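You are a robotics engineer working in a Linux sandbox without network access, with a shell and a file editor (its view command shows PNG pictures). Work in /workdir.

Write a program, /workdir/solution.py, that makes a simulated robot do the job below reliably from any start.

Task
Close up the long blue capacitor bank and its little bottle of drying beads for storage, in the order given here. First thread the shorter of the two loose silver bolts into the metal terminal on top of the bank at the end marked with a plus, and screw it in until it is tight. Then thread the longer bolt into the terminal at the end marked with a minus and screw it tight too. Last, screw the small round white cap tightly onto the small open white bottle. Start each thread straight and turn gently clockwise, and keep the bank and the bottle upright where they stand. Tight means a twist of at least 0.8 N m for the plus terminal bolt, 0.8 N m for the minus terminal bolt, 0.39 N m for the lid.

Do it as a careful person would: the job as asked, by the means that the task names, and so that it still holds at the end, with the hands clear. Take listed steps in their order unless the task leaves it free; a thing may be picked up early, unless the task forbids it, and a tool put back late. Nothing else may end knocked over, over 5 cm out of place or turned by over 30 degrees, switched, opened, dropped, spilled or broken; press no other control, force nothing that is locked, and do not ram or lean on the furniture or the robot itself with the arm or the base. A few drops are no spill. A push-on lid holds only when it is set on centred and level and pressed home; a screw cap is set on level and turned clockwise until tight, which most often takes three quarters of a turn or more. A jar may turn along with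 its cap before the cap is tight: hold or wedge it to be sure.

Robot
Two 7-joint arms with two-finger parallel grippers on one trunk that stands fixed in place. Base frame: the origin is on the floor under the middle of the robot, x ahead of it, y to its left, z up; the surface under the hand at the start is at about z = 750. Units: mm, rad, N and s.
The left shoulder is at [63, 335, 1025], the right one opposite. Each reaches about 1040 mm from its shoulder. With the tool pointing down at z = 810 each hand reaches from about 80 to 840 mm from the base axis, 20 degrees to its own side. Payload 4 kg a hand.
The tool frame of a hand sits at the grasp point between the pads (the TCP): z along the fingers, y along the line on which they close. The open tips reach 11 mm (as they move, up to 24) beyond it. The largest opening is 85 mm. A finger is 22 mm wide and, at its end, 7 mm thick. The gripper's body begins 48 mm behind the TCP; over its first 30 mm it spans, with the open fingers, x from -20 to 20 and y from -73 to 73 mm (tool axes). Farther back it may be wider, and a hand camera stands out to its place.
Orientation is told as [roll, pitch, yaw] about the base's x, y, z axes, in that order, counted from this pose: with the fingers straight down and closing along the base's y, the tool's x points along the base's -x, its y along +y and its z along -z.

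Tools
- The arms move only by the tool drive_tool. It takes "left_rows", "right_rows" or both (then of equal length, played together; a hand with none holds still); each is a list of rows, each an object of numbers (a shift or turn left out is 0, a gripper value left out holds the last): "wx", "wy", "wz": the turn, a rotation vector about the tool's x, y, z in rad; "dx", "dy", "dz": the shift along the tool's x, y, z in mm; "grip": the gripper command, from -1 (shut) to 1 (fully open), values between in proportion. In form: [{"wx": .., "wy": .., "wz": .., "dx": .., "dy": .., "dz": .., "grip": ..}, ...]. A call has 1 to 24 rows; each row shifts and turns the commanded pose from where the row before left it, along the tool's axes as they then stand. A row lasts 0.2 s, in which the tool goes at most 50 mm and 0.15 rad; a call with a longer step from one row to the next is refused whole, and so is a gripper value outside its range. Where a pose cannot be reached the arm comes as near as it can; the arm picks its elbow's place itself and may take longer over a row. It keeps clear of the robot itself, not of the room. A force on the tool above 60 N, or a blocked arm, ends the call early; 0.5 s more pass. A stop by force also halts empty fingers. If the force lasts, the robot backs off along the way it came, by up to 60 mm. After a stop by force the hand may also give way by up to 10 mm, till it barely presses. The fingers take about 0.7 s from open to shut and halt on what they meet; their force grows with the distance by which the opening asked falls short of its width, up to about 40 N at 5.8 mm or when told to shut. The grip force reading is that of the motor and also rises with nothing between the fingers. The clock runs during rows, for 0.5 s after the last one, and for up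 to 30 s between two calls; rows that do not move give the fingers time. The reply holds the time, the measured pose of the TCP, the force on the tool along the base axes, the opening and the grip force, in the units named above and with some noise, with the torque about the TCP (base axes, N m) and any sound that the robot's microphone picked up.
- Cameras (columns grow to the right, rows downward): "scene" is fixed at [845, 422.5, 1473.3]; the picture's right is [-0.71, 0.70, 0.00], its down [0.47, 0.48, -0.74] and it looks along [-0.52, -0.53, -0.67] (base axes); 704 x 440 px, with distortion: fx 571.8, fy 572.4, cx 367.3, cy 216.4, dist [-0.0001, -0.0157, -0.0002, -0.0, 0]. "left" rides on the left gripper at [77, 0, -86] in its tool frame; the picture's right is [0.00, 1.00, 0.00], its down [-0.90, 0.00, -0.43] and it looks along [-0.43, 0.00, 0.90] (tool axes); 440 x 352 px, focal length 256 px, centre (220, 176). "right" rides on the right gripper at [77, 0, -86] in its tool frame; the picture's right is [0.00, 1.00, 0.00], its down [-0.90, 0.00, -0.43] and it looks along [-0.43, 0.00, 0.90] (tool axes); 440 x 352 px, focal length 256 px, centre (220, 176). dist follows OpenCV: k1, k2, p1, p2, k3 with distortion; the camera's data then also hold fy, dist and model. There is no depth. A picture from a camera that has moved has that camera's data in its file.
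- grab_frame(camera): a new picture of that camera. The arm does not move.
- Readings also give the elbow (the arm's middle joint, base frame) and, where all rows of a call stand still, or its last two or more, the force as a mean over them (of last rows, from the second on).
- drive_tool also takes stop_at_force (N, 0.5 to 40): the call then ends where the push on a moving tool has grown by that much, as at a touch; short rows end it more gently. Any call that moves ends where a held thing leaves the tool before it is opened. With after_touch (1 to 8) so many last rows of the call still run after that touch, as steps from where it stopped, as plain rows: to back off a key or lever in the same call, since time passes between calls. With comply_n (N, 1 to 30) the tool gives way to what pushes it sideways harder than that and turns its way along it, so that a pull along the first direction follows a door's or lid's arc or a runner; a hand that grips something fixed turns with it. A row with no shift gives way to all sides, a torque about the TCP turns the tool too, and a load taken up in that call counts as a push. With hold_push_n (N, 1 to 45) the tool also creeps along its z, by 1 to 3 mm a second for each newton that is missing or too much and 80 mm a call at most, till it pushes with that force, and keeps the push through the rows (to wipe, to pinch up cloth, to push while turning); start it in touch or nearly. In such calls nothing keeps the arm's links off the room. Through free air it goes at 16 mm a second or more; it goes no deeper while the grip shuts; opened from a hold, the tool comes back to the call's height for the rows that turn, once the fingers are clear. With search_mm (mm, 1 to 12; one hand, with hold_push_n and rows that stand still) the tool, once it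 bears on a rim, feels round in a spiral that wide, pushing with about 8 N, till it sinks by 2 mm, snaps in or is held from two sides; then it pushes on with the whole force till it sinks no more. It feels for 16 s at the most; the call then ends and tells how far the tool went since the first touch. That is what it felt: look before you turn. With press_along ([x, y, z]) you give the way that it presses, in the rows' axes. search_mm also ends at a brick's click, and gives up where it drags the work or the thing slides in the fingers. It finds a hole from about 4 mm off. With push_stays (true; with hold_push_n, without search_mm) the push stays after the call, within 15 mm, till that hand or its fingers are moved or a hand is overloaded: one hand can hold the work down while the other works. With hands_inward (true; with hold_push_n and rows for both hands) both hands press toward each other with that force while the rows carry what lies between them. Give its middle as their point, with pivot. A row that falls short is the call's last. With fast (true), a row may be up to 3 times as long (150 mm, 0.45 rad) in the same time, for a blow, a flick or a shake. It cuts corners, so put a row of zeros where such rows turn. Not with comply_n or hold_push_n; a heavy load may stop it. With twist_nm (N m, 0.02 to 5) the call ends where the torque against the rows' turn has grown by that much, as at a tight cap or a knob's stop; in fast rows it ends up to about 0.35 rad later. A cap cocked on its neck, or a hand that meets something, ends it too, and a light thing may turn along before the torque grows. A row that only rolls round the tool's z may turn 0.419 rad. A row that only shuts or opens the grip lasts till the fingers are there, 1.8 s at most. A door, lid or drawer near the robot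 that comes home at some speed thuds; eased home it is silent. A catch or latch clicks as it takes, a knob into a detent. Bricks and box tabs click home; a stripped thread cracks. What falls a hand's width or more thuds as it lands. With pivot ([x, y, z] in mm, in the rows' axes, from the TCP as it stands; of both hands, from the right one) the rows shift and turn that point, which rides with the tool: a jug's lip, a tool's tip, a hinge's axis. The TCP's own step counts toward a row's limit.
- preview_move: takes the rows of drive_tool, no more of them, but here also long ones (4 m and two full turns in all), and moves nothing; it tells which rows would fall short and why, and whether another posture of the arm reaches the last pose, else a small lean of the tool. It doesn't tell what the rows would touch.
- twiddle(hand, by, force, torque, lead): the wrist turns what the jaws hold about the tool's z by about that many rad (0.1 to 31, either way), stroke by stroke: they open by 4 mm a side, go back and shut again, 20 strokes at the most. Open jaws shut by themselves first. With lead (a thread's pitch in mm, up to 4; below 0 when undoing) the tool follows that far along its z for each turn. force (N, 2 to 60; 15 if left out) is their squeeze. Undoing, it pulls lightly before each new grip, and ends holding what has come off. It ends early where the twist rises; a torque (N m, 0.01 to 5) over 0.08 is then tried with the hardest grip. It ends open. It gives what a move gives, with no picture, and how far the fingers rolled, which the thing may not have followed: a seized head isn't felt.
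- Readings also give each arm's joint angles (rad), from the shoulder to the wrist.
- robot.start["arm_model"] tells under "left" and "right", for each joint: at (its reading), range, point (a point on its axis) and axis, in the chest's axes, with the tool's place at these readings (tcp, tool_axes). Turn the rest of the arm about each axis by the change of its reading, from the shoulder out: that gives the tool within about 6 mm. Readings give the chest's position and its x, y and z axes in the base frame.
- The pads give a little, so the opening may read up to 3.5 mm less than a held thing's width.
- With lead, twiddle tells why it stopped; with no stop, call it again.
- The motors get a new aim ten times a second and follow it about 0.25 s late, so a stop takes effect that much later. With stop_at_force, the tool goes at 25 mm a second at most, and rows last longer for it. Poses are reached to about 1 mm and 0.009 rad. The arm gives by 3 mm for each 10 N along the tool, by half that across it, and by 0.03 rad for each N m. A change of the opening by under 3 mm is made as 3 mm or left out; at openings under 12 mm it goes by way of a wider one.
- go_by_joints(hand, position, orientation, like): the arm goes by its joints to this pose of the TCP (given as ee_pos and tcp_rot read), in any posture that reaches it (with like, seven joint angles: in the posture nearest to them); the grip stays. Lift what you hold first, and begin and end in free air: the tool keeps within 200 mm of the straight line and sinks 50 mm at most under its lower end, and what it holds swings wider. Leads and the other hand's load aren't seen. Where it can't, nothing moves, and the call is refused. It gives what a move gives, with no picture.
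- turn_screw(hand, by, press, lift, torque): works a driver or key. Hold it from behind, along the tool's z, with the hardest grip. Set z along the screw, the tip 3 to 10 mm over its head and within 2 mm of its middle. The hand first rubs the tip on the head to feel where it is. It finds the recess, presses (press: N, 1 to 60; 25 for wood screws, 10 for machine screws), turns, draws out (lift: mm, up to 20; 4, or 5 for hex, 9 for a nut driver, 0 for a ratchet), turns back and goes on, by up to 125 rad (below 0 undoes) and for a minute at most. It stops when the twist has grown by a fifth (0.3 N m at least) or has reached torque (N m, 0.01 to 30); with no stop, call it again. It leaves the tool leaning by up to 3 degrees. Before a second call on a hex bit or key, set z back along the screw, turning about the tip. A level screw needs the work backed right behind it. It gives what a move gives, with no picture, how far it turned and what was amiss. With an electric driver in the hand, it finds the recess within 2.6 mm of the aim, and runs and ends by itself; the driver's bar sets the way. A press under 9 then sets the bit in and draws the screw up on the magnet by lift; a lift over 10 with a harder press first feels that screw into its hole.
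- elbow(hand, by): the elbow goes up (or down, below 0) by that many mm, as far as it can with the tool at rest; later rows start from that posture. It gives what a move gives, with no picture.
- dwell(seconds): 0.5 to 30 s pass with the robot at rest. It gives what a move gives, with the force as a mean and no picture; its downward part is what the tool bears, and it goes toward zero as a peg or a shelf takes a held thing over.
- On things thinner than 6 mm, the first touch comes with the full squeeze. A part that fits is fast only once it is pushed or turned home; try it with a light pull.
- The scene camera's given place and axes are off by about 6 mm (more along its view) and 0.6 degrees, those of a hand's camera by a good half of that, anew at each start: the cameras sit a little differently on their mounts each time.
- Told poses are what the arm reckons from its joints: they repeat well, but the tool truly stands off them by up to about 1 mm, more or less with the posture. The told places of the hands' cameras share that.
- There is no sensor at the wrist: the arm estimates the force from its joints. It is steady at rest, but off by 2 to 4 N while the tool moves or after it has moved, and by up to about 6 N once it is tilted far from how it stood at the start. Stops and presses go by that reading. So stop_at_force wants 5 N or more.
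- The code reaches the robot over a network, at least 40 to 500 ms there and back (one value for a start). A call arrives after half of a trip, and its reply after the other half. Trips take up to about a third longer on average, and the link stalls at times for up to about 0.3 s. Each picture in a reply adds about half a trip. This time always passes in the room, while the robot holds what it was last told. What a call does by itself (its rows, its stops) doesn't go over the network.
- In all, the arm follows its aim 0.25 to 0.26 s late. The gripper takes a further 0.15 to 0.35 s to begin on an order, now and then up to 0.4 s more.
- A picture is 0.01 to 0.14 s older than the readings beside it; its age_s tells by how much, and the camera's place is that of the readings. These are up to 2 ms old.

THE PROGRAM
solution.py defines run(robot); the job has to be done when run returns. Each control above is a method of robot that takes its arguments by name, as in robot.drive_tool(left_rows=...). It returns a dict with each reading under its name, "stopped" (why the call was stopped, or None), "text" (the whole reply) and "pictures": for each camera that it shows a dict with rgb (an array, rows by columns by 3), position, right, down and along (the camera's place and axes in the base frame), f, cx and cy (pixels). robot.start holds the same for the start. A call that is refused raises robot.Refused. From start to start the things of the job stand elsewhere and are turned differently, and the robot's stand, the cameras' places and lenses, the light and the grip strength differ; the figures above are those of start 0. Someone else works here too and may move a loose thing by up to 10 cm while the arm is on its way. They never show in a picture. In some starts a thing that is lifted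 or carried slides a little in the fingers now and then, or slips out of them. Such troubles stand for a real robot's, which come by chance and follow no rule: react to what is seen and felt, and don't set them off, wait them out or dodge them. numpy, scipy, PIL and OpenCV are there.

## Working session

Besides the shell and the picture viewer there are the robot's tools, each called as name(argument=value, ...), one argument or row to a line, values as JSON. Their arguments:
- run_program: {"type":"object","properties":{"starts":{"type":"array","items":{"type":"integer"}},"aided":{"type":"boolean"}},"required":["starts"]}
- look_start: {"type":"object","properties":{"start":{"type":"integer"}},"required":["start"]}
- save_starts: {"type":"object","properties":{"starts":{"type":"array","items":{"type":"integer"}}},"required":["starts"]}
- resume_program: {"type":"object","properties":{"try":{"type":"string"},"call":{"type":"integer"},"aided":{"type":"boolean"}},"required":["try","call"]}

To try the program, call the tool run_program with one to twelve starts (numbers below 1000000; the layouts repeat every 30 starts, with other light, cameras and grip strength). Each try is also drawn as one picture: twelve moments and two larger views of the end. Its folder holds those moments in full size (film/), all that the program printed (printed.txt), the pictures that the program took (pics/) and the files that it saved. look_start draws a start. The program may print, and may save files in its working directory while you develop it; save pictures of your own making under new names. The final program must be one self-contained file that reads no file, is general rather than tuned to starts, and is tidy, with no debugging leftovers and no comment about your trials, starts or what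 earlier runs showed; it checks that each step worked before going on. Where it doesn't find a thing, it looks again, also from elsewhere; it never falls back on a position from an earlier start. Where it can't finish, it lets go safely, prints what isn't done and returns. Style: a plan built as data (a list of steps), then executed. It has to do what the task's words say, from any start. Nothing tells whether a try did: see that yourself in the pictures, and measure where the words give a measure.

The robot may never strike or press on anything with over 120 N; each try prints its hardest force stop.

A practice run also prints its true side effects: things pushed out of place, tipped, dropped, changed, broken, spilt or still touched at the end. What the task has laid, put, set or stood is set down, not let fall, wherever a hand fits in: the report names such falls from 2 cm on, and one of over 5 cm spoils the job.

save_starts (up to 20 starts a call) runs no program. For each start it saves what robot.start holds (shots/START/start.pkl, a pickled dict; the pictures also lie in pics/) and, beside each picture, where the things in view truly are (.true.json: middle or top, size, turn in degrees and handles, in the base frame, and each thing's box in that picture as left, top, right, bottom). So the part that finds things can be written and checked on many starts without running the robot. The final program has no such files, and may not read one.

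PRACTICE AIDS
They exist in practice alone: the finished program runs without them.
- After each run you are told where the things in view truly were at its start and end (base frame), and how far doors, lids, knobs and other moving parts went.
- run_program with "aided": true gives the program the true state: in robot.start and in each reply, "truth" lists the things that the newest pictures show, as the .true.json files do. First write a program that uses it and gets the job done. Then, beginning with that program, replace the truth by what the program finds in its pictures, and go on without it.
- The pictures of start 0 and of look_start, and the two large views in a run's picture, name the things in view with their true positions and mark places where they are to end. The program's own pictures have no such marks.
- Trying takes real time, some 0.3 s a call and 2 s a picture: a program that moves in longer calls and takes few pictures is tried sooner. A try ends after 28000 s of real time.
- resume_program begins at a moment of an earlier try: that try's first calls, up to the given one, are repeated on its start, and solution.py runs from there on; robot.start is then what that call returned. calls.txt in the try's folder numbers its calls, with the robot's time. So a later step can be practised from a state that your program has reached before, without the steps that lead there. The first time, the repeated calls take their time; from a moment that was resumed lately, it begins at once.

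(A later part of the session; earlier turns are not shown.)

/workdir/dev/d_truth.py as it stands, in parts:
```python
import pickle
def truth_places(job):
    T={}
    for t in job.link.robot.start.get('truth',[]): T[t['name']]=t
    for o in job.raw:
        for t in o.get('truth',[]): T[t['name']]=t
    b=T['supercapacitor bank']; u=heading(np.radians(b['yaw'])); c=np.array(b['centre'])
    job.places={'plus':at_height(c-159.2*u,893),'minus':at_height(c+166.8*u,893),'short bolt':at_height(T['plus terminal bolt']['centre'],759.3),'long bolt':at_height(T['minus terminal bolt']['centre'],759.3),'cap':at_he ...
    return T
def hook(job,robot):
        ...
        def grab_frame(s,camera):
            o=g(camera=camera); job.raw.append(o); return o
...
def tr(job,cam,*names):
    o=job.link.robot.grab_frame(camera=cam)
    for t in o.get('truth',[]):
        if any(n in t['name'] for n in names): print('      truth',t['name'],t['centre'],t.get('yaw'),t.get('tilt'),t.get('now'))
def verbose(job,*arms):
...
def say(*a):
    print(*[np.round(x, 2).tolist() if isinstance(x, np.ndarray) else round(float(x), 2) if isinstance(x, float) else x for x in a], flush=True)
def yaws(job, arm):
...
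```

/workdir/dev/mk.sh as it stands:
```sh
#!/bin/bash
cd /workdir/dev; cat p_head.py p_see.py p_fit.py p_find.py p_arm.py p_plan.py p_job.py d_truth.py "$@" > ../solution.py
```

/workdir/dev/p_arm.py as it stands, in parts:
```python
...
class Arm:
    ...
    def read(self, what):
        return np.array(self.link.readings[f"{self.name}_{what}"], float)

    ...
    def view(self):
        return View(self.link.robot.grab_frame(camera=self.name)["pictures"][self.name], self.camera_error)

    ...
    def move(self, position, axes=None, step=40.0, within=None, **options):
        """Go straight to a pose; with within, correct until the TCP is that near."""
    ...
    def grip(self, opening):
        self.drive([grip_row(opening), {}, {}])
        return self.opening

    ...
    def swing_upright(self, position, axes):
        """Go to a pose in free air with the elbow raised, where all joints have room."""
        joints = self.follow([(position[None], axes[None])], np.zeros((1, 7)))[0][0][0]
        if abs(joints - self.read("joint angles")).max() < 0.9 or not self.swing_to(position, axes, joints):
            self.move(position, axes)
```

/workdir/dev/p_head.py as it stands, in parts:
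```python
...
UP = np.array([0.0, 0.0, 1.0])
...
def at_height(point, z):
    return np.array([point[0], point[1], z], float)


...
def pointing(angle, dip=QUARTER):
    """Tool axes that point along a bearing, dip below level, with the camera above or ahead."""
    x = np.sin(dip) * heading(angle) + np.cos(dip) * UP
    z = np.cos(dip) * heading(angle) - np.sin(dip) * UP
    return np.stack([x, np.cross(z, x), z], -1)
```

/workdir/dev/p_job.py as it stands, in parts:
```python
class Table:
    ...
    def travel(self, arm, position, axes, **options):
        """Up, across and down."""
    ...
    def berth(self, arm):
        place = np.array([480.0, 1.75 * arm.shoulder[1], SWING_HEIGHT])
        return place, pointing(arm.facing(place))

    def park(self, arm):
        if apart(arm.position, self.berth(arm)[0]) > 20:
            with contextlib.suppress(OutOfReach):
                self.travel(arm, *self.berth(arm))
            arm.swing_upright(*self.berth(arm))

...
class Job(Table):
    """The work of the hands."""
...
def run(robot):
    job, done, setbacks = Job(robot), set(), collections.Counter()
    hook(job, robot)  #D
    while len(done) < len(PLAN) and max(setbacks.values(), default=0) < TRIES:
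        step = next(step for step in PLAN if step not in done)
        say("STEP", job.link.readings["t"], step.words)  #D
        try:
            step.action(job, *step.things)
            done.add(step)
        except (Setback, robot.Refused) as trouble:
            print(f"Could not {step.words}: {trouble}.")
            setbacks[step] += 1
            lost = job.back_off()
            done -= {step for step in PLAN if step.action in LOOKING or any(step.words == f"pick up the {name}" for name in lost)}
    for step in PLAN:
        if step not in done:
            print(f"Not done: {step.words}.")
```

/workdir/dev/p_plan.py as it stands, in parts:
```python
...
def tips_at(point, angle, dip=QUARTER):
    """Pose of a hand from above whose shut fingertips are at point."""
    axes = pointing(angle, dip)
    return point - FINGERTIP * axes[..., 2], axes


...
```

```bash
cd /workdir/dev; python - <<'E'
s=open('d_truth.py').read()
s=s.replace("else x for x in a], flush=True)","else x for x in a], file=LOG, flush=True)").replace("import pickle\n","import pickle\nLOG=open('log.txt','w') if __name__!='lib' else None\n")
s=s.replace("print('      truth',t['name'],t['centre'],t.get('yaw'),t.get('tilt'),t.get('now'))","say('      truth',t['name'],t['centre'],t.get('yaw'),t.get('tilt'))")
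open('d_truth.py','w').write(s)
s=open('p_job.py').read()
s=s.replace('''            print(f"Could not {step.words}: {trouble}.")
''','''            print(f"Could not {step.words}: {trouble}.")
            say("SETBACK", trouble)  #D
''')
open('p_job.py','w').write(s)
E
cat > e40.py <<'E'
def run(robot):
    job=Job(robot); hook(job,robot)
    for a in job.arms: a.swing_upright(*job.berth(a))
    a=job.arms[1]; a.move(np.array([440,-200,1070.]),pointing(0)); a.view(); job.park(a)
    truth_places(job)
    def rel():
        T={t['name']:t for t in robot.grab_frame(camera='right')['truth']}
        t=T.get('plus terminal bolt')
        say(job.link.readings['t'],a.position,a.opening,t and ((np.array(t['centre'])-a.position)@a.axes,t['yaw'],t['tilt']),(job.link.readings['stopped'] or '')[:60])
    p=job.places['short bolt']
    a.grip(34); job.travel(a,*tips_at(at_height(p,840),0.57),within=0.7); a.move(*tips_at(at_height(p,775),0.57),within=0.5,step=10); a.grip(0); rel()
    try:
        a.move(a.position+25*UP,step=10); rel()
        for i in range(8):
            for d in ([-60,0,0],[0,-120,0],[60,0,0],[0,120,0]):
                a.move(a.position+d); rel()
    except Setback as e: say(e); rel()
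E
./mk.sh e40.py
```

```text
(no output)
```

run_program(
  starts=[90,91],
  aided=true,
)

```text
start 90: the program ran to its end; ended at 100 s after 81 calls; force stops 0; side effects: plus bolt is still touched; picture: runs/036_start90/film.png
truly, at the start (base frame, mm): supercapacitor bank middle [569.0, -50.0, 821.0], turned 104.0 degrees; silica gel bottle middle [533.0, 185.0, 782.0], turned 148.0 degrees; plus terminal bolt middle [380.0, -130.0, 776.0], turned 90.0 degrees; lid middle [370.0, 170.0, 756.0], turned 90.0 degrees; minus terminal bolt middle [380.0, 30.0, 784.0], turned 90.0 degrees; plus terminal nut middle [380.0, -130.0, 765.0], turned to 90.0 degrees (shut 0.0, open 7862.0); plus terminal washer middle [380.0, -130.0, 758.0], slid to -0.2 (shut 0.0, open 27.0); minus terminal nut middle [380.0, 30.0, 765.0], turned to 90.0 degrees (shut 0.0, open 12470.0); minus terminal washer middle [380.0, 30.0, 758.0], slid to -0.2 (shut 0.0, open 43.0)
truly, at the end (base frame, mm): supercapacitor bank middle [569.0, -50.0, 821.0], turned 104.0 degrees; silica gel bottle middle [533.0, 185.0, 782.0], turned 148.0 degrees; plus terminal bolt middle [380.0, -130.0, 803.0], turned 90.0 degrees; plus terminal nut middle [379.0, -130.0, 792.0], turned to 90.0 degrees (shut 0.0, open 7862.0); plus spring washer middle [379.0, -130.0, 788.0], slid to 0.3 (shut 0.0, open 28.0); plus terminal washer middle [379.0, -130.0, 786.0], slid to -0.2 (shut 0.0, open 27.0); minus terminal bolt middle [380.0, 30.0, 784.0], turned 90.0 degrees; minus terminal nut middle [380.0, 30.0, 765.0], turned to 90.0 degrees (shut 0.0, open 12470.0); minus terminal washer middle [380.0, 30.0, 758.0], slid to -0.2 (shut 0.0, open 43.0); pen pot middle [595.0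, 620.0, 799.0], turned 90.0 degrees; lid middle [370.0, 170.0, 756.0], turned 90.0 degrees; steel parts dish middle [650.0, 395.0, 771.0], turned 90.0 degrees; yellow duster middle [752.0, 587.0, 751.0], its own corners [[855.0, 487.0, 751.0], [854.0, 684.0, 751.0], [655.0, 684.0, 751.0], [657.0, 487.0, 752.0]], 100% lying open; black probe-end clip lever middle [758.0, -281.0, 761.0], turned to 3.1 degrees (shut 0.0, open 38.0); insulating tape middle [620.0, 200.0, 759.0], turned 90.0 degrees; multimeter middle [790.0, -185.0, 766.0], turned 83.0 degrees
truly, parts that move: plus terminal nut turns from 0 (shut) to 7862 (open) degrees: 90 at the start, 90 to 90 on the way, 90 at the end; plus terminal washer slides from 0 (shut) to 27 (open) mm: -0.2 at the start, -0.2 to -0.2 on the way, -0.2 at the end; minus terminal nut turns from 0 (shut) to 12470 (open) degrees: 90 at the start, 90 to 90 on the way, 90 at the end; minus terminal washer slides from 0 (shut) to 43 (open) mm: -0.2 at the start, -0.2 to -0.2 on the way, -0.2 at the end; disc case lid turns from 0 (shut) to 175 (open) degrees: -0 at the start, -0 to -0 on the way, -0 at the end; black probe-end clip lever turns from 0 (shut) to 38 (open) degrees: 3.1 at the start, 3.1 to 3.1 on the way, 3.1 at the end; multimeter range dial turns from 0 (shut) to 180 (open) degrees: 54 at the start, 54 to 54 on the way, 54 at the end; plus spring washer slides from 0 (shut) to 28 (open) mm: 0.3 at the start, 0.3 to 0.3 on the way, 0.3 at the end

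start 91: the program ran to its end; ended at 93 s after 53 calls; force stops 0; side effects: plus bolt tipped; plus bolt on the floor; picture: runs/036_start91/film.png
truly, at the start (base frame, mm): supercapacitor bank middle [457.0, -52.0, 821.0], turned 93.0 degrees; silica gel bottle middle [455.0, 327.0, 782.0], turned 66.0 degrees; plus terminal bolt middle [380.0, -130.0, 776.0], turned 90.0 degrees; minus terminal bolt middle [380.0, 30.0, 784.0], turned 90.0 degrees; plus terminal washer middle [380.0, -130.0, 758.0], slid to -0.2 (shut 0.0, open 27.0); minus terminal nut middle [380.0, 30.0, 765.0], turned to 90.0 degrees (shut 0.0, open 12470.0); minus terminal washer middle [380.0, 30.0, 758.0], slid to -0.2 (shut 0.0, open 43.0); lid middle [370.0, 170.0, 756.0], turned 90.0 degrees
truly, at the end (base frame, mm): supercapacitor bank middle [457.0, -52.0, 821.0], turned 93.0 degrees; silica gel bottle middle [455.0, 327.0, 782.0], turned 66.0 degrees; minus terminal bolt middle [380.0, 30.0, 784.0], turned 90.0 degrees; minus terminal nut middle [380.0, 30.0, 765.0], turned to 90.0 degrees (shut 0.0, open 12470.0); minus terminal washer middle [380.0, 30.0, 758.0], slid to -0.2 (shut 0.0, open 43.0); pen pot middle [595.0, 620.0, 799.0], turned 90.0 degrees; lid middle [370.0, 170.0, 756.0], turned 90.0 degrees; steel parts dish middle [650.0, 395.0, 771.0], turned 90.0 degrees; yellow duster middle [752.0, 587.0, 751.0], its own corners [[855.0, 487.0, 751.0], [854.0, 684.0, 751.0], [656.0, 684.0, 751.0], [657.0, 487.0, 752.0]], 100% lying open; insulating tape middle [620.0, 200.0, 759.0], turned 90.0 degrees
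truly, parts that move: plus terminal washer slides from 0 (shut) to 27 (open) mm: -0.2 at the start, -0.2 to -0.2 on the way, -0.2 at the end; minus terminal nut turns from 0 (shut) to 12470 (open) degrees: 90 at the start, 90 to 90 on the way, 90 at the end; minus terminal washer slides from 0 (shut) to 43 (open) mm: -0.2 at the start, -0.2 to -0.2 on the way, -0.2 at the end; disc case lid turns from 0 (shut) to 175 (open) degrees: -0 at the start, -0 to -0 on the way, -0 at the end; plus terminal nut turns from 0 (shut) to 7862 (open) degrees: 90 at the start, 90 to 90 on the way, 90 at the end; black probe-end clip lever turns from 0 (shut) to 38 (open) degrees: 3.1 at the start, 3.1 to 3.1 on the way, 3.1 at the end; multimeter range dial turns from 0 (shut) to 180 (open) degrees: 54 at the start, 54 to 54 on the way, 54 at the end; plus spring washer slides from 0 (shut) to 28 (open) mm: 0.3 at the start, 0.3 to 0.3 on the way, 0.3 at the end
```

```bash
cd /workdir/runs; cat 036_start90/log.txt 036_start91/log.txt | sed 's/array//' | cut -c1-170
```

```text
39.1 [380.4, -130.0, 798.6] 16.8 (([-0.38269321, -0.21470411, 22.59927981]), 90.0, 1) 
40.9 [379.9, -130.6, 823.3] 16.8 (([ 0.36182886, -0.45256485, 22.30076826]), 90.0, 1) 
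42.5 [319.8, -130.6, 823.3] 16.8 (([ 0.44620217, -0.37658769, 22.30132474]), 90.0, 1) 
44.5 [319.9, -250.4, 823.8] 16.8 (([ 0.25347702, -0.28381789, 22.80055255]), 90.0, 1) 
46.1 [381.0, -249.9, 823.7] 16.8 (([-0.942809  , -0.45238679, 22.69815978]), 90.0, 1) 
48.2 [379.4, -130.1, 823.5] 16.8 (([-0.32881729, -0.27657806, 22.49967519]), 90.0, 1) 
49.8 [320.2, -129.9, 823.4] 16.8 (([-2.67222512e-01, -5.79056811e-04,  2.23995221e+01]), 90.0, 1) 
51.8 [320.0, -249.9, 823.2] 16.8 (([-0.09807589,  0.08437348, 22.19984825]), 90.0, 1) 
53.5 [380.4, -250.4, 823.6] 16.8 (([-0.70474873,  0.29153677, 22.5986357 ]), 90.0, 1) 
55.5 [379.7, -130.0, 823.9] 16.8 (([ 0.20731996,  0.18392846, 22.90028796]), 90.0, 1) 
57.2 [320.3, -130.0, 824.1] 16.8 (([-0.2993199 , -0.13792856, 23.09959704]), 90.0, 1) 
59.2 [320.5, -250.4, 823.7] 16.8 (([-0.25256284, -0.60587406, 22.69954027]), 90.0, 1) 
60.9 [380.7, -249.6, 823.9] 16.8 (([-8.51116827e-01, -1.53399135e-02,  2.28983704e+01]), 90.0, 1) 
62.9 [380.0, -130.2, 823.5] 16.8 (([ 1.76887122e-02, -7.85298068e-02,  2.25007449e+01]), 90.0, 1) 
64.5 [319.6, -130.3, 823.6] 16.8 (([-0.45705698, -0.48546952, 22.60011987]), 90.0, 1) 
66.6 [319.6, -249.9, 823.7] 16.8 (([-0.67293296, -0.19340776, 22.69735127]), 90.0, 1) 
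68.3 [380.7, -250.1, 823.6] 16.8 (([-0.64900988, -0.41598366, 22.59791459]), 90.0, 1) 
70.5 [380.0, -129.4, 823.9] 16.8 (([ 0.10087645, -0.29126161, 22.90141897]), 90.0, 1) 
72.1 [319.9, -130.3, 823.8] 16.8 (([ 0.13179736, -0.10774809, 22.8015574 ]), 90.0, 1) 
74.2 [320.1, -250.6, 824.9] 16.8 (([ 0.12429953, -0.51363752, 22.90198083]), 90.0, 1) 
75.8 [380.3, -249.9, 824.4] 16.8 (([-0.41863824, -0.03247154, 22.39829653]), 90.0, 1) 
77.8 [379.5, -129.5, 824.0] 16.8 (([-0.77854737,  0.24009326, 21.99627739]), 90.0, 1) 
79.5 [320.0, -130.3, 824.0] 16.8 (([ 0.04653246, -0.20679636, 23.00097976]), 90.0, 1) 
81.5 [319.7, -250.2, 824.0] 16.8 (([-0.59716587, -0.49944892, 22.99834654]), 90.0, 1) 
83.2 [380.3, -250.4, 823.8] 16.8 (([-0.15141827, -0.40739598, 22.8013399 ]), 90.0, 1) 
85.2 [380.3, -130.1, 823.6] 16.8 (([-0.28935138, -0.15540214, 22.59982579]), 90.0, 1) 
86.8 [319.8, -130.2, 824.0] 16.8 (([ 0.16121828,  0.03116203, 23.00115296]), 90.0, 1) 
88.8 [319.8, -250.2, 823.8] 16.8 (([ 0.27622125, -0.10644243, 22.79983271]), 90.0, 0) 
90.5 [380.1, -250.3, 824.3] 16.8 (([ 0.07726804, -0.3512419 , 22.29934212]), 90.0, 0) 
92.5 [379.7, -129.9, 825.1] 16.8 (([ 0.08845118,  0.31210091, 22.09988166]), 90.0, 1) 
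94.1 [319.8, -129.8, 824.9] 16.8 (([-0.0536577 ,  0.34491996, 22.89908625]), 90.0, 1) 
96.2 [320.1, -250.2, 825.7] 16.8 (([-0.06693187, -0.19962927, 22.70012485]), 90.0, 1) 
97.8 [379.9, -250.3, 825.4] 16.8 (([ 0.15619823, -0.17655231, 22.40099175]), 90.0, 1) 
99.9 [379.6, -129.6, 825.6] 16.8 (([-0.81139496,  0.03515078, 22.59691135]), 90.0, 1) 
44.2 [381.5, -128.8, 804.3] 16.8 (([-3.74303606, -0.37752899, 28.18558413]), 90.0, 1) 
49.6 [381.9, -128.7, 828.7] 16.8 (([-2.48547596,  0.45071806, 28.63231151]), 90.0, 1) 
52.0 [321.9, -129.6, 829.4] 17.2 (([-4.33745449,  0.7808119 , 40.27538729]), 88.0, 2) 
54.7 [322.2, -249.2, 828.2] 17.2 (([-2.88763209, -0.20120541, 40.12157895]), 88.0, 1) 
57.0 [382.3, -249.2, 828.4] 17.2 (([-2.97946967, -0.2555542 , 40.31807848]), 88.0, 1) 
59.6 [381.1, -128.6, 828.6] 17.2 (([-5.39631483,  0.13582169, 41.4341808 ]), 88.0, 2) 
61.9 [321.4, -129.4, 829.2] 17.2 (([-5.82413238,  0.18925863, 41.0097996 ]), 88.0, 2) 
64.7 [322.2, -249.3, 828.8] 17.2 (([-5.6885894 ,  0.38138477, 41.62048169]), 88.0, 2) 
67.0 [382.3, -249.2, 828.7] 17.2 (([-5.90626003,  0.40934805, 41.50383749]), 88.0, 2) 
69.7 [381.6, -128.8, 828.2] 17.2 (([-6.27118783,  0.59114136, 40.99954579]), 88.0, 2) 
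72.0 [321.4, -129.1, 829.1] 17.2 (([-5.93881928,  0.44383764, 40.91104293]), 88.0, 2) 
74.7 [321.8, -249.3, 829.4] 17.2 (([-4.8046025 , -0.24862922, 41.24977549]), 88.0, 2) 
77.0 [382.6, -248.8, 828.8] 17.2 (([-6.29698443,  0.59317137, 40.59354795]), 88.0, 2) 
79.7 [381.3, -129.2, 828.7] 17.2 (([-5.78172983,  0.40926039, 41.52136927]), 88.0, 2) 
82.0 [322.0, -129.3, 828.7] 17.2 (([-6.44553894, -0.0474168 , 41.48051084]), 88.0, 2) 
84.7 [322.1, -249.5, 829.0] 17.2 (([-5.46868224,  0.26498361, 40.82748214]), 88.0, 2) 
87.0 [382.9, -249.2, 828.6] 17.2 (([-6.36875397,  0.09090584, 41.38889596]), 88.0, 2) 
89.7 [381.7, -128.8, 828.3] 17.2 (([-6.31842699,  0.53745752, 41.10241623]), 88.0, 2) 
the right hand was stopped in row 3 (right hand): the held thing left the tool; the commanded pose is now the measured one
91.9 [322.2, -130.0, 828.5] 0.0 None stopped in row 3 (right hand): the held thing left the tool;
```

```bash
cd /workdir/runs; ls 036_start91/pics | head -12; python - <<'E'
import cv2,glob,numpy as np
a=sorted(glob.glob('036_start90/pics/*right.png')); b=sorted(glob.glob('036_start91/pics/*right.png'))
fs=[a[3],a[5],b[3],b[5]]
ims=[cv2.resize(cv2.imread(f)[110:290,130:310],None,fx=2.2,fy=2.2,interpolation=cv2.INTER_CUBIC) for f in fs]
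cv2.imwrite('../dev/t.png',np.hstack(ims)); print(fs)
E
```

```text
000_left.json
000_left.png
000_right.json
000_right.png
000_scene.json
000_scene.png
006_right.json
006_right.png
021_right.json
021_right.png
026_right.json
026_right.png
['036_start90/pics/023_right.png', '036_start90/pics/027_right.png', '036_start91/pics/026_right.png', '036_start91/pics/031_right.png']
```

View /workdir/dev/t.png

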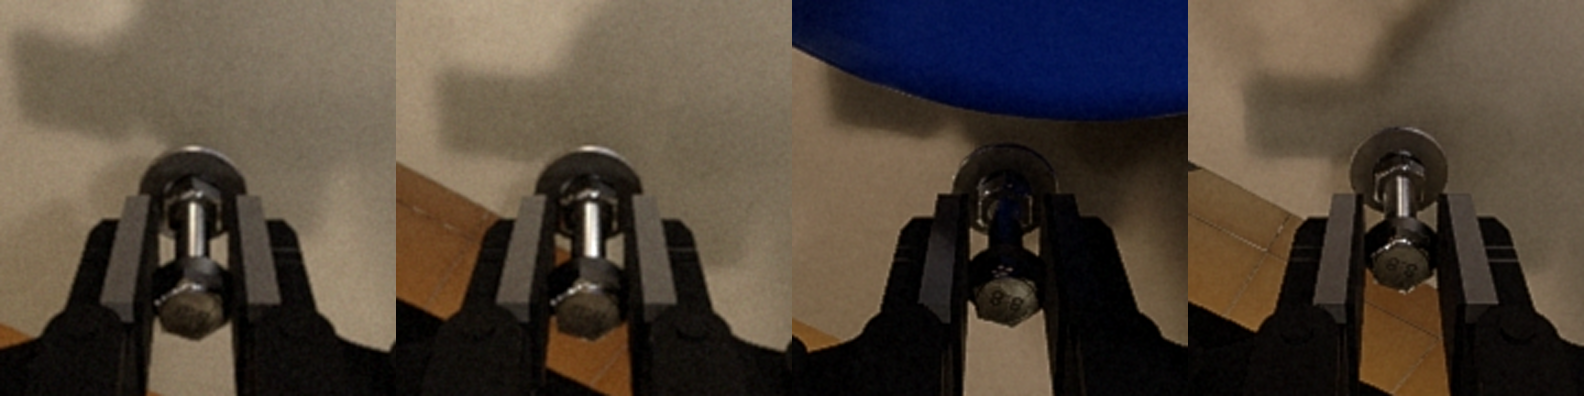

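```bash
cd /workdir/runs; short(){ sed -E 's/ el \[[^]]*\]//; s/\] \[-?[0-9]+\.[0-9], [^]]*\] F/] F/' | cut -c1-150; }
echo == 93; sed -n '91,96p' 035_start93/printed.txt | cut -c1-150; t=$(grep "STEP.*pick up the long" 035_start93/printed.txt | head -1 | cut -d' ' -f2); awk -v t=$t '$1>t+2 && $1<t+32' 035_start93/trace.txt | short
echo == 96; sed -n '40,47p;54,66p' 035_start96/printed.txt | cut -c1-150;  awk '$1>214 && $1<232' 035_start96/trace.txt | short
```

```text
== 93
STEP 567.7 pick up the long bolt
  stroke left 72.81 705.76
  pick long bolt left -43.83 room 91.57
  sight long bolt [430.8, -19.89, 759.3] off [1.13, 0.52, 0.0] 0.0 0.55
  sight long bolt [430.14, -19.54, 759.3] off [-0.66, 0.35, 0.0] 0.0 0.56
Could not pick up the long bolt: the fingers missed the long bolt.
573.5 drive l 17 [426.8, -16.8, 897.7] [0, 17, 137] F [0.7, 0.5, -1.6] 29.9  
574.6 drive l 2 [424.2, -15.6, 882.2] [0, 17, 136] F [-0.6, -0.7, -1.5] 29.9  
576.0 drive l 2 [426.1, -14.5, 855.9] [0, 17, 136] F [-0.7, 0.5, 0.2] 29.9  
577.1 drive l 2 [426.2, -14.5, 856.3] [0, 17, 136] F [-0.7, 0.5, 0.1] 29.9  
578.2 drive l 2 [425.7, -15.7, 855.0] [0, 17, 136] F [-0.5, 0.3, 0.1] 29.9  
579.3 drive l 2 [425.2, -14.8, 856.2] [0, 17, 137] F [-0.5, -0.4, -0.6] 29.9  
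581.3 drive l 5 [425.6, -15.4, 837.3] [0, 17, 136] F [-1.2, -0.6, 0.0] 29.9  
582.4 drive l 2 [425.1, -14.8, 837.7] [0, 17, 136] F [-0.1, -0.6, -1.1] 29.9  
583.8 drive l 3 [424.9, -14.0, 837.6] [0, 17, 136] F [0.7, -0.5, -1.7] 0.0 stopped in row 2 (left hand): the held thing left the tool; the commanded p
585.9 drive l 3 [425.0, -14.0, 837.7] [0, 17, 136] F [0.7, -0.4, -1.6] 26.0  
587.6 drive r 3 [479.8, -586.6, 1059.8] [0, 0, 149] F [2.1, -1.5, -0.8] 52.4  
588.9 drive l 3 [424.8, -14.4, 896.0] [0, 17, 136] F [-1.7, 0.6, -1.0] 26.0  
593.0 drive l 17 [479.6, 587.2, 1059.0] [0, 0, -149] F [-0.3, -1.7, 0.0] 26.0  
594.1 drive l 2 [480.0, 586.9, 1059.8] [0, 0, -149] F [-0.3, -1.6, -0.6] 26.0  
595.8 drive l 5 [460.6, 446.0, 1070.7] [0, 0, -161] F [1.1, -0.3, 0.3] 26.0  
598.0 drive l 6 [410.7, 257.1, 1070.3] [0, 0, -161] F [-0.1, 0.1, -0.4] 26.0  
== 96
  sight terminal [647.06, 18.6, 893.0] off [-0.2, 1.24, 0.0] 0.0 0.96
  touch [646.9, 17.4, 966.0] yaw [-0.11, 0.17, -118.37] F [0.9, -2.2, 1.1] T [0.25, 0.11, 0.19] 13.2 stopped in row 5 (le []
  turned [647.8, 20.0, 965.3] yaw [-0.57, 0.57, 61.42] F [-3.5, -2.4, 4.9] T [0.18, -0.15, 0.17] 12.8  []
  pulled [647.9, 19.9, 965.3] yaw [-0.4, 0.57, 61.54] F [-3.2, -4.1, -6.7] T [0.0, -0.31, 0.17] 12.8  []
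STEP 219.0 screw the short bolt in
Could not screw the short bolt in: the fingers missed the bolt's head.
STEP 239.2 look over the table
STEP 264.4 find the cap
  bolts [(0.41, [380.0, -20.0, 750.0], 'long bolt'), (0.29, [727.0, 118.0, 750.0], 'long bolt'), (0.12, [638.0, 362.0, 750.0], 'short bolt'), (0.1, [5
STEP 291.1 note what else is on the table
  clutter 67 {'cap': [369.2, 119.6, 762.0], 'plus': [647.8, 13.2, 893.0], 'minus': [530.5, -287.5, 893.0], 'bottle': [372.6, 249.2, 814.0], 'long bolt
STEP 291.1 screw the short bolt in
  sight washer [646.92, 18.99, 903.3] off [-0.86, 5.84, 0.0] 0.0 0.78
  stroke 2.83 total 0.45 tw 0.12 [646.4, 18.3, 964.9] yaw [0.69, -0.11, 79.01] F [-1.1, -2.5, 0.5] T [0.23, 0.1, 0.12] 12.8 stopped in row 23 (l []
  stroke 0.81 total 0.58 tw 0.16 [647.0, 18.9, 964.7] yaw [0.0, -0.29, -164.61] F [-0.6, -3.0, 0.9] T [0.27, 0.14, 0.16] 14.4 stopped in row 7 (le []
      truth supercapacitor bank [590.0, -131.0, 821.0] -111.0 0 None
      truth plus terminal bolt [646.0, 18.0, 917.0] -160.0 0 None
      truth minus terminal bolt [380.0, -20.0, 784.0] 90.0 0 None
  sight washer [643.56, 18.06, 894.3] off [-3.36, -0.93, 0.0] 0.0 0.85
STEP 331.6 tighten the short bolt
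  stance 1.0 right 6.0 [-90.0, 26.36, 90.0] [1.06, 0.49, 0.07, 2.1, -1.06, -1.05, 0.47]
215.5 drive l 23 [647.8, 20.0, 965.3] [-1, 1, 61] F [-3.5, -2.4, 4.9] 12.8  
218.0 drive l 10 [647.9, 19.9, 965.3] [0, 1, 62] F [-3.2, -4.1, -6.7] 12.8  
219.0 drive l 2 [647.9, 20.0, 965.3] [0, 1, 62] F [-3.5, -3.8, -0.8] 12.8  
220.6 drive l 3 [648.6, 20.6, 965.3] [0, 1, 62] F [0.6, -2.1, 0.9] 26.0  
226.0 drive l 24 [647.0, 18.7, 966.2] [0, 0, -118] F [-1.1, -0.8, 0.6] 26.0  
226.9 drive l 2 [646.9, 18.7, 964.3] [0, 0, -118] F [0.7, 0.7, 0.0] 26.0  
227.9 drive l 2 [647.8, 17.9, 964.8] [-1, 0, -118] F [-1.2, -1.2, 1.1] 25.6  
228.9 drive l 2 [646.3, 18.9, 966.1] [0, 0, -118] F [-0.6, -1.0, 0.5] 26.0  
230.7 drive l 3 [645.7, 18.6, 968.2] [0, 0, -118] F [-0.4, -1.2, 4.7] 0.0  
```

```bash
cd /workdir/runs; python - <<'E'
import re,ast
for s in (92,93,98,99,100):
    L=[l for l in open(f'035_start{s}/printed.txt') if 'TW' in l or 'tighten the' in l]
    rows=[]
    for l in L:
        l=l.replace('nan','0')
        if 'STEP' in l: print('==',s,l.split(' ',2)[2].strip()); k=0 if 'short' in l else 1
        elif 'TW0' in l: m=re.findall(r'\[[^]]*\]',l); print('  idle',m[0],'gripped',m[1],'grip',m[2]); rows=[]
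        elif 'TW1' in l:
            print('   sum ',' '.join('%5.2f'%r[0] for r in rows)); print('   side',' '.join('%5.2f'%r[1] for r in rows));print('   top ',' '.join('%5.2f'%r[2] for r in rows)); print('   bolt',' '.join('%5.0f'%r[3] for r in rows),' bank',' '.join('%.0f'%r[4] for r in rows),'| after',re.findall(r'\[[^]]*\]',l)[0])
        elif ' TW ' in l:
            m=[ast.literal_eval(x) for x in re.findall(r'\[[^]]*\]',l)]; rows.append((sum(m[0]),*m[0],-((m[3][k]+180)%360-180),-m[3][2]))
E
```

```text
== 92 tighten the short bolt
  idle [-0.53, 0.08] gripped [-0.5, 0.14] grip [38.4, 38.4]
   sum  -0.05  0.07  0.16  0.09  0.25 -0.07  0.14  0.22  0.42  0.44  0.62
   side -0.38 -0.30 -0.23 -0.21 -0.19 -0.35 -0.13 -0.13 -0.10 -0.05 -0.04
   top   0.33  0.37  0.39  0.30  0.44  0.28  0.27  0.35  0.52  0.49  0.66
   bolt     2     4     5     5     5     5     6     7     8     9    10  bank -0 -0 -0 -0 -0 -0 -0 -0 -0 -0 -0 | after [-0.33, 0.16]
  idle [-0.36, 0.1] gripped [-0.44, 0.1] grip [37.7, 37.7]
   sum   0.48  0.48  0.69  0.51 -0.02  0.11  0.00  0.08  0.30  0.36  0.41
   side -0.01  0.01  0.06  0.08 -0.24 -0.17 -0.19 -0.13 -0.09 -0.06 -0.05
   top   0.49  0.47  0.63  0.43  0.22  0.28  0.19  0.21  0.39  0.42  0.46
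   bolt    -0    -0    -0    -0    -0    -0    -0    -0    -0    -0    -0  bank -0 -0 -0 -0 -0 -0 -0 -0 -0 -0 -0 | after [-0.36, -0.08]
== 92 tighten the long bolt
  idle [-0.28, 0.1] gripped [-0.31, -0.06] grip [38.0, 37.4]
   sum   0.05 -0.18  0.04  0.03  0.11 -0.03 -0.24 -0.06  0.18  0.35  0.50
   side -0.25 -0.38 -0.42 -0.35 -0.20 -0.17 -0.41 -0.38 -0.29 -0.15  0.01
   top   0.30  0.20  0.46  0.38  0.31  0.14  0.17  0.32  0.47  0.50  0.49
   bolt     2     4     6     6     6     6     6     6     7     8     9  bank -0 -0 -0 -0 -0 -0 -0 -0 -0 -0 -0 | after [-0.46, 0.08]
  idle [-0.36, -0.02] gripped [-0.49, 0.04] grip [38.1, 38.2]
   sum   0.06  0.24  0.40  0.41  0.27  0.03 -0.01 -0.17  0.07 -0.14  0.20
   side -0.22 -0.12 -0.05 -0.20 -0.17 -0.18 -0.28 -0.37 -0.34 -0.49 -0.20
   top   0.28  0.36  0.45  0.61  0.44  0.21  0.27  0.20  0.41  0.35  0.40
   bolt    -0    -0    -0     1     1     1     1     1     1     1     1  bank -0 -0 -0 -0 -0 -0 -0 -0 -0 -0 -0 | after [-0.5, -0.05]
== 93 tighten the short bolt
  idle [0.62, -0.01] gripped [0.64, -0.04] grip [41.8, 41.3]
   sum   1.15  1.23  1.35  1.46  1.51  1.33  1.52  1.37  1.69  1.76  1.74
   side  0.99  1.04  1.03  0.99  1.08  0.95  1.23  1.05  1.19  1.25  1.18
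   top   0.16  0.19  0.32  0.47  0.43  0.38  0.29  0.32  0.50  0.51  0.56
   bolt     1     3     5     7     8     8     8     8     8     9    10  bank -0 -0 -0 -0 1 1 1 1 1 1 1 | after [0.75, 0.02]
  idle [0.69, -0.14] gripped [0.66, -0.11] grip [42.0, 41.5]
   sum   1.28  1.58  1.74  1.89  1.99  2.07  2.02  1.65  1.67  1.64  1.77
   side  1.02  1.22  1.24  1.37  1.40  1.49  1.39  1.13  1.18  1.28  1.25
   top   0.26  0.36  0.50  0.52  0.59  0.58  0.63  0.52  0.49  0.36  0.52
   bolt    -0    -0    -0     2     2     3     5     5     5     5     5  bank -0 -0 -0 -0 -0 -0 -0 -0 -0 -0 -0 | after [0.81, 0.02]
== 98 tighten the short bolt
  idle [0.48, 0.01] gripped [0.23, 0.01] grip [44.7, 44.5]
   sum   0.43  0.67  0.40  0.80  0.62  0.62  0.48  0.45  0.31  0.17  0.27
   side  0.38  0.61  0.35  0.78  0.54  0.59  0.41  0.42  0.36  0.29  0.27
   top   0.05  0.06  0.05  0.02  0.08  0.03  0.07  0.03 -0.05 -0.12  0.00
   bolt     2     4     7     9    11    14    16    18    21    23    25  bank -0 -0 -0 -0 -0 -0 -0 -0 -0 -0 -0 | after [0.55, -0.07]
  idle [0.48, -0.01] gripped [0.47, -0.14] grip [44.7, 44.8]
   sum   0.55  0.89  0.52  0.45  0.42  0.60  0.45  0.29  0.48  0.33  0.40
   side  0.57  0.85  0.56  0.45  0.48  0.66  0.54  0.32  0.57  0.42  0.59
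   top  -0.02  0.04 -0.04 -0.00 -0.06 -0.06 -0.09 -0.03 -0.09 -0.09 -0.19
   bolt     2     4     6     9    11    13    16    18    20    23    25  bank -0 -0 -0 -0 -0 -0 -0 -0 -0 -0 -0 | after [0.43, -0.06]
== 98 tighten the long bolt
== 98 tighten the long bolt
  idle [0.67, 0.03] gripped [0.41, 0.01] grip [44.8, 44.8]
   sum   1.59  1.83  1.94  1.79  1.81  2.06  2.10  1.59  1.66  1.93  1.72
   side  1.28  1.30  1.43  1.26  1.11  1.35  1.31  1.02  1.19  1.53  1.18
   top   0.31  0.53  0.51  0.53  0.70  0.71  0.79  0.57  0.47  0.40  0.54
   bolt     2     4     6     9    11    13    14    14    14    14    14  bank -0 -0 -0 -0 -0 -0 -0 -0 -0 -0 1 | after [0.85, 0.11]
  idle [0.44, 0.01] gripped [0.42, -0.01] grip [44.7, 44.8]
   sum   1.55  1.50  1.14  1.30  1.49  1.81  1.78  1.51  1.72  1.85  1.41
   side  1.14  1.08  0.58  0.83  0.94  1.19  1.10  0.99  1.21  1.40  1.04
   top   0.41  0.42  0.56  0.47  0.55  0.62  0.68  0.52  0.51  0.45  0.37
   bolt    -0    -0    -0    -0    -0     1     1     1     1     1     1  bank -0 -0 -0 -0 -0 -0 -0 -0 -0 -0 -0 | after [0.41, 0.19]
== 99 tighten the short bolt
  idle [-0.09, 0.02] gripped [-0.21, 0.11] grip [40.0, 39.2]
   sum   0.48  0.60  0.45  0.44  0.65  0.90  1.12  1.11  1.14  1.37  0.98
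   side  0.13  0.24  0.20  0.09  0.24  0.47  0.66  0.65  0.66  0.82  0.64
   top   0.35  0.36  0.25  0.35  0.41  0.43  0.46  0.46  0.48  0.55  0.34
   bolt     2     3     4     5     6     7     8     9    10    11    11  bank -0 -0 -0 -0 -0 -0 -0 -0 -0 -0 -0 | after [0.3, -0.0]
  idle [-0.07, -0.0] gripped [-0.01, 0.0] grip [39.7, 39.8]
   sum   0.97  0.92  0.85  0.81  0.65  0.64  0.60  0.74  1.13  1.53  1.56
   side  0.53  0.40  0.21  0.34  0.33  0.33  0.35  0.39  0.64  1.00  0.88
   top   0.44  0.52  0.64  0.47  0.32  0.31  0.25  0.35  0.49  0.53  0.68
   bolt    -0    -0     1     1     1     1     1     1     1     1     1  bank -0 -0 -0 -0 -0 -0 -0 -0 -0 -0 -0 | after [0.07, 0.11]
== 99 tighten the long bolt
  idle [0.21, -0.06] gripped [0.25, -0.04] grip [40.1, 40.0]
   sum   0.72  0.99  1.17  1.15  1.22  1.27  0.97  1.19  1.22  1.28  1.19
   side  0.46  0.72  0.81  0.71  0.75  0.68  0.51  0.80  0.92  0.76  0.67
   top   0.26  0.27  0.36  0.44  0.47  0.59  0.46  0.39  0.30  0.52  0.52
   bolt     1     4     6     8    10    11    11    11    11    11    12  bank -0 -0 -0 -0 -0 -0 -0 -0 -0 -0 -0 | after [0.44, -0.04]
  idle [0.04, 0.04] gripped [0.06, 0.01] grip [39.4, 39.7]
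   sum   0.88  0.97  0.92  1.09  1.18  1.19  0.77  0.99  0.86  0.63  1.08
   side  0.56  0.62  0.58  0.67  0.64  0.68  0.47  0.62  0.52  0.23  0.71
   top   0.32  0.35  0.34  0.42  0.54  0.51  0.30  0.37  0.34  0.40  0.37
   bolt    -0    -0    -0    -0     1     1     1     1     1     1     1  bank -0 -0 -0 -0 -0 1 1 1 1 1 1 | after [0.2, 0.0]
== 100 tighten the short bolt
  idle [0.45, -0.14] gripped [0.5, -0.15] grip [30.2, 29.7]
   sum   0.48  0.53  0.86  0.95  1.06  0.70
   side  0.60  0.56  0.71  0.80  0.94  0.57
   top  -0.12 -0.03  0.15  0.15  0.12  0.13
   bolt     1     3     5     6     6     6  bank -0 -0 -0 -0 -0 -0 | after [0.39, -0.1]
  idle [0.36, -0.15] gripped [0.6, -0.15] grip [30.1, 29.9]
   sum   1.15  0.94  1.12  0.99  0.98  0.90
   side  0.87  0.63  0.83  0.71  0.79  0.79
   top   0.28  0.31  0.29  0.28  0.19  0.11
   bolt     1     2     3     4     4     4  bank -0 -0 -0 -0 -0 -0 | after [0.42, -0.12]
== 100 tighten the long bolt
  idle [0.62, -0.0] gripped [0.51, -0.05] grip [29.4, 29.9]
   sum   0.88  0.94  0.62  0.91  0.96  1.13  0.97  0.89  1.07  0.80  0.50
   side  0.73  0.81  0.62  0.76  0.91  0.93  0.72  0.82  0.85  0.63  0.53
   top   0.15  0.13 -0.00  0.15  0.05  0.20  0.25  0.07  0.22  0.17 -0.03
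   bolt     2     4     5     6     6     8     9     9    10    10    10  bank 1 1 1 1 1 1 1 1 1 1 1 | after [0.17, -0.21]
  idle [0.25, -0.22] gripped [0.49, -0.18] grip [30.0, 29.3]
   sum   1.16  0.90  0.67  0.58  0.40  0.38  0.74  0.91  0.92  0.84  0.36
   side  0.90  0.82  0.62  0.55  0.40  0.28  0.50  0.66  0.64  0.56  0.18
   top   0.26  0.08  0.05  0.03 -0.00  0.10  0.24  0.25  0.28  0.28  0.18
   bolt    -0    -0    -0    -0    -0    -0    -0    -0    -0    -0    -0  bank -0 -0 -0 -0 -0 -0 -0 -0 -0 -0 -0 | after [0.16, -0.02]
```

```bash
cd /workdir/dev; grep -l twiddle *.py; grep -h twiddle e*.py | cut -c1-220; cd ../runs; ls; grep -l -i twiddle */calls.txt
```

```text
e11.py
e3.py
e4.py
e7.py
    b.call('twiddle',show=h,hand=h,by=1.0,torque=0.9,force=60); print(yaw())
        b.call('twiddle',show=h,hand=h,by=3.0,lead=1.25,torque=1.0); b.pic(h,f'tw{i}'); b.tr(h,'plus','super')
        o=b.call('twiddle',show=h,hand=h,by=6.28,lead=1.25,torque=1.0); b.tr(h,'plus terminal bolt','super')
    b.call('twiddle',show=h,hand=h,by=2.0,lead=1.25,torque=0.9,force=60); b.tr(h,'plus terminal bolt','super')
003_start0
004_start0
005_start0
006_start0
007_start0
008_start0
009_start0
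010_start0
011_start0
012_start0
013_start0
014_start31
014_start32
014_start33
014_start34
014_start35
014_start36
015_start0
015_start1
015_start2
015_start3
015_start4
015_start5
015_start6
015_start7
015_start8
015_start9
016_start0
017_start0
017_start5
018_start6
019_start6
020_start6
021_start6
022_start6
023_start6
024_start6
025_start6
026_start6
027_start6
028_start6
029_start6
030_start0
030_start6
031_start6
032_start0
033_start6
034_start60
034_start61
034_start62
034_start63
034_start64
034_start65
034_start66
034_start67
034_start68
034_start69
034_start70
034_start71
035_start100
035_start101
035_start90
035_start91
035_start92
035_start93
035_start94
035_start95
035_start96
035_start97
035_start98
035_start99
036_start90
036_start91
005_start0/calls.txt
006_start0/calls.txt
007_start0/calls.txt
008_start0/calls.txt
009_start0/calls.txt
010_start0/calls.txt
011_start0/calls.txt
012_start0/calls.txt
013_start0/calls.txt
016_start0/calls.txt
```

```bash
cd /workdir/runs; for r in 005 006 009 016; do echo "== $r"; grep -i -A2 "twiddle\|twist\|rolled" ${r}_start0/printed.txt | tail -12 | cut -c1-260; done; cat ../dev/e11.py
```

```text
== 005
      truth supercapacitor bank [571.0, -54.0, 821.0] 104.0 0 None
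      truth plus terminal bolt [608.0, -208.0, 917.0] 93.0 0 None
--
twiddle t 89.8 r [608.7, -207.6, 957.9] [-0.01, -0.001, 0.917] F [0.4, -0.4, -0.7] T [-0.01, 0.05, -0.03] op 26.0 0.1 q7 -2.222 stop None
   >> ['fingers rolled: 3.002', 'strokes: 3']
      truth supercapacitor bank [571.0, -54.0, 821.0] 104.0 0 None
      truth plus terminal bolt [609.0, -208.0, 917.0] -79.0 0 None
--
twiddle t 114.0 r [608.4, -208.4, 956.9] [-0.012, -0.003, 1.052] F [0.4, -1.7, 0.1] T [0.14, 0.04, -0.08] op 26.0 0.2 q7 -2.096 stop None
   >> ['fingers rolled: 3.002', 'strokes: 3']
      truth supercapacitor bank [571.0, -54.0, 821.0] 104.0 0 None
      truth plus terminal bolt [609.0, -208.0, 916.0] 109.0 0 None
== 006
twiddle t 209.0 r [608.4, -207.5, 952.8] [-0.026, 0.0, 1.053] F [-0.9, -1.2, -1.3] T [0.17, -0.2, -0.05] op 24.8 0.1 q7 -2.098 stop None
   >> ['fingers rolled: 6.283', 'strokes: 3']
      truth supercapacitor bank [571.0, -54.0, 821.0] 104.0 0 None
      truth plus terminal bolt [609.0, -208.0, 913.0] 110.0 0 None
twiddle t 241.3 r [608.6, -206.9, 951.2] [-0.035, 0.002, 1.054] F [0.5, -1.5, -1.2] T [0.22, 0.06, -0.03] op 24.8 0.1 q7 -2.098 stop None
   >> ['fingers rolled: 6.283', 'strokes: 3']
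      truth supercapacitor bank [571.0, -54.0, 821.0] 104.0 0 None
      truth plus terminal bolt [609.0, -208.0, 911.0] 110.0 0 None
twiddle t 273.1 r [606.9, -208.2, 951.3] [-0.039, 0.014, 1.065] F [-0.8, -0.9, -1.6] T [0.03, -0.22, 0.01] op 26.4 0.0 q7 -2.094 stop None
   >> ['fingers rolled: 6.283', 'strokes: 3']
      truth supercapacitor bank [571.0, -54.0, 821.0] 104.0 0 None
      truth plus terminal bolt [608.0, -208.0, 911.0] 102.0 0 None
== 009
twiddle t 372.9 r [609.6, -208.4, 956.5] [-0.007, 0.0, -3.051] F [-0.9, -1.4, -1.2] T [0.18, -0.15, 0.01] op 20.8 0.1 q7 -0.15 stop None
   >> ['fingers rolled: 2.007', 'strokes: 2']
      truth supercapacitor bank [571.0, -54.0, 821.0] 104.0 0 None
      truth plus terminal bolt [609.0, -208.0, 911.0] 98.0 0 None
== 016
def run(robot):
    b=B(robot); h='right'
    def go(z,yaw=None):
        R=rotz(b.last['right_tcp_rot'][2] if yaw is None else yaw)@R0
        b.move(h,[608.7,-207.8,z],R,step=6,show=False);b.move(h,[608.7,-207.8,z],R,step=6,show=False)
    def yaw():
        T={t['name']:t for t in robot.grab_frame(camera='right')['truth']}
        return [T[n]['yaw'] for n in('plus terminal bolt','supercapacitor bank') if n in T]
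    b.call('drive_tool',right_rows=[{'grip':0.0}])
    for tw in (0.03,0.06,0.1,0.15,0.2):
        go(975,-1.05); o=b.call('drive_tool',right_rows=[{'wz':0.05}]*12,twist_nm=tw); print('free',tw,(o['stopped'] or '-')[:20])
        if not o['stopped']: break
    go(916,-1.05); b.call('drive_tool',show=h,right_rows=[{'grip':-1},{},{}])
    for i in range(24):
        o=b.call('drive_tool',right_rows=[{'wz':0.015}])
        print('yaw %.1f'%np.degrees(o['right_tcp_rot'][2]),'Tz',o['right_wrist_torque'][2],o['right_contact_force'],o['right_opening'],yaw() if i%2 else '')
    b.call('drive_tool',show=h,right_rows=[{'grip':0.0}])
    go(916,-1.05)
    b.call('twiddle',show=h,hand=h,by=1.0,torque=0.9,force=60); print(yaw())
```

```bash
cd /workdir/runs; grep -l -i "crack" */trace.txt */printed.txt 2>/dev/null; tail -32 012_start0/printed.txt | cut -c1-200; cat ../dev/e8.py | tail -12 | cut -c1-200
```

```text
drive_tool t 275.8 r [608.7, -207.8, 957.2] [-0.002, 0.0, -1.054] F [-2.7, -2.1, -0.9] T [0.06, -0.2, 0.05] op 13.2 40.1 q7 1.349 stop None
Tl -0.20 Tr 0.05 sum -0.15 yaw 2.712 -1.054 F [0.9, 0.4, 3.1] [-2.7, -2.1, -0.9] op 27.6 13.2 [(110.0, [609.0, -208.0, 911.0]), (104.0, [571.0, -53.0, 821.0])] None
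Tl -0.34 Tr 0.09 sum -0.25 yaw 2.67 -1.087 F [1.3, 1.4, 2.3] [-0.9, -2.2, 1.1] op 27.6 13.2 [(108.0, [609.0, -208.0, 911.0]), (104.0, [571.0, -53.0, 821.0])] None
Tl -0.43 Tr 0.22 sum -0.21 yaw 2.629 -1.127 F [2.0, 2.0, 3.2] [0.0, -2.3, 1.6] op 27.6 13.2 [(105.0, [609.0, -208.0, 911.0]), (104.0, [571.0, -53.0, 821.0])] None
Tl -0.44 Tr 0.30 sum -0.14 yaw 2.592 -1.164 F [1.2, 3.2, 1.3] [0.0, -1.8, 2.1] op 27.6 13.2 [(103.0, [609.0, -208.0, 911.0]), (104.0, [571.0, -53.0, 821.0])] None
Tl 0.02 Tr 0.18 sum 0.20 yaw 2.552 -1.208 F [0.2, 1.2, 2.2] [0.7, -1.8, 1.3] op 27.6 13.2 [(101.0, [609.0, -208.0, 911.0]), (104.0, [571.0, -53.0, 821.0])] None
Tl -0.04 Tr 0.33 sum 0.29 yaw 2.517 -1.246 F [0.3, 1.2, 1.8] [-2.1, -2.3, 2.4] op 27.6 13.2 [(99.0, [609.0, -208.0, 911.0]), (104.0, [571.0, -53.0, 821.0])] None
Tl 0.09 Tr 0.23 sum 0.32 yaw 2.48 -1.285 F [0.2, 0.9, 0.9] [0.2, -1.6, 2.0] op 27.6 13.2 [(97.0, [609.0, -208.0, 911.0]), (104.0, [571.0, -53.0, 821.0])] None
Tl 0.07 Tr 0.29 sum 0.36 yaw 2.443 -1.323 F [1.5, -0.8, 1.0] [-0.3, -1.3, -1.5] op 27.6 13.2 [(95.0, [609.0, -208.0, 911.0]), (104.0, [571.0, -53.0, 821.0])] None
Tl 0.25 Tr 0.38 sum 0.63 yaw 2.405 -1.361 F [-0.3, -0.4, 1.4] [-1.3, -1.0, -1.2] op 27.6 13.2 [(94.0, [609.0, -208.0, 911.0]), (104.0, [571.0, -53.0, 821.0])] None
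Tl 0.13 Tr 0.37 sum 0.50 yaw 2.372 -1.398 F [0.3, -0.1, 2.0] [-2.1, -1.1, -1.6] op 27.6 13.6 [(93.0, [609.0, -208.0, 911.0]), (104.0, [571.0, -53.0, 821.0])] None
Tl 0.06 Tr 0.39 sum 0.45 yaw 2.334 -1.443 F [1.9, -2.0, 0.3] [-2.4, -2.6, -0.8] op 27.6 13.6 [(92.0, [609.0, -208.0, 911.0]), (104.0, [571.0, -53.0, 821.0])] None
Tl -0.05 Tr 0.33 sum 0.28 yaw 2.295 -1.482 F [1.8, -1.8, 0.5] [-0.6, -1.0, -1.9] op 27.2 14.0 [(92.0, [609.0, -208.0, 911.0]), (104.0, [571.0, -53.0, 821.0])] None
Tl 0.01 Tr 0.39 sum 0.40 yaw 2.267 -1.52 F [1.2, -1.5, 0.6] [-2.5, -2.2, -0.7] op 26.8 14.0 [(92.0, [609.0, -208.0, 911.0]), (104.0, [571.0, -53.0, 821.0])] None
Tl 0.29 Tr 0.37 sum 0.66 yaw 2.222 -1.564 F [-0.4, -3.7, -0.2] [-4.8, -2.9, -0.5] op 26.8 14.4 [(92.0, [608.0, -208.0, 911.0]), (104.0, [571.0, -53.0, 821.0])] None
Tl 0.89 Tr 0.16 sum 1.05 yaw 2.199 -1.607 F [-1.8, -2.2, 0.9] [-3.4, -1.8, -1.2] op 26.8 14.4 [(91.0, [608.0, -207.0, 911.0]), (103.0, [573.0, -52.0, 822.0])] None
Tl 1.26 Tr 0.23 sum 1.49 yaw 2.187 -1.649 F [-6.5, 1.7, 2.9] [-4.6, -1.2, -0.1] op 26.8 14.4 [(89.0, [607.0, -206.0, 911.0]), (101.0, [577.0, -50.0, 822.0])] None
Tl 0.49 Tr 0.15 sum 0.64 yaw 2.129 -1.693 F [-5.0, 4.7, 1.9] [-3.7, -0.8, 0.6] op 26.8 14.4 [(86.0, [607.0, -206.0, 911.0]), (99.0, [583.0, -49.0, 822.0])] None
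Tl 0.78 Tr 0.25 sum 1.03 yaw 2.093 -1.733 F [-4.6, 3.2, 1.6] [-3.5, -0.6, 0.6] op 26.8 14.4 [(84.0, [608.0, -206.0, 912.0]), (96.0, [590.0, -48.0, 822.0])] None
Tl 1.20 Tr 0.05 sum 1.25 yaw 2.051 -1.768 F [-5.0, 1.8, 2.6] [-3.5, 0.1, -1.1] op 26.8 14.4 [(82.0, [608.0, -206.0, 912.0]), (94.0, [596.0, -47.0, 822.0])] None
Tl -0.51 Tr 0.04 sum -0.47 yaw 2.017 -1.761 F [1.5, 2.8, 0.5] [0.2, -1.0, -0.8] op 45.2 30.0 [(82.0, [607.0, -206.0, 911.0]), (94.0, [596.0, -47.0, 821.0])] None
        b.call('drive_tool',right_rows=[{'dz':-4}]*3+[{'grip':0.0}])
        if not o['stopped']: break
    go(975,-1.2)
    print('=== tips on washer + flange')
    for tw in (0.5,0.6,0.7,0.8):
        go(922,-1.2); b.call('drive_tool',right_rows=[{'grip':-1},{},{}])
        b.call('drive_tool',show=h,right_rows=[{}]*8,hold_push_n=45)
        o=b.call('drive_tool',show=h,right_rows=[{'wz':0.05}]*14,twist_nm=tw,hold_push_n=45)
        b.tr(h,'plus terminal bolt','super')
        b.call('drive_tool',right_rows=[{'dz':-4}]*3+[{'grip':0.0}])
        if not o['stopped']: break
    b.pic('scene','s')
```

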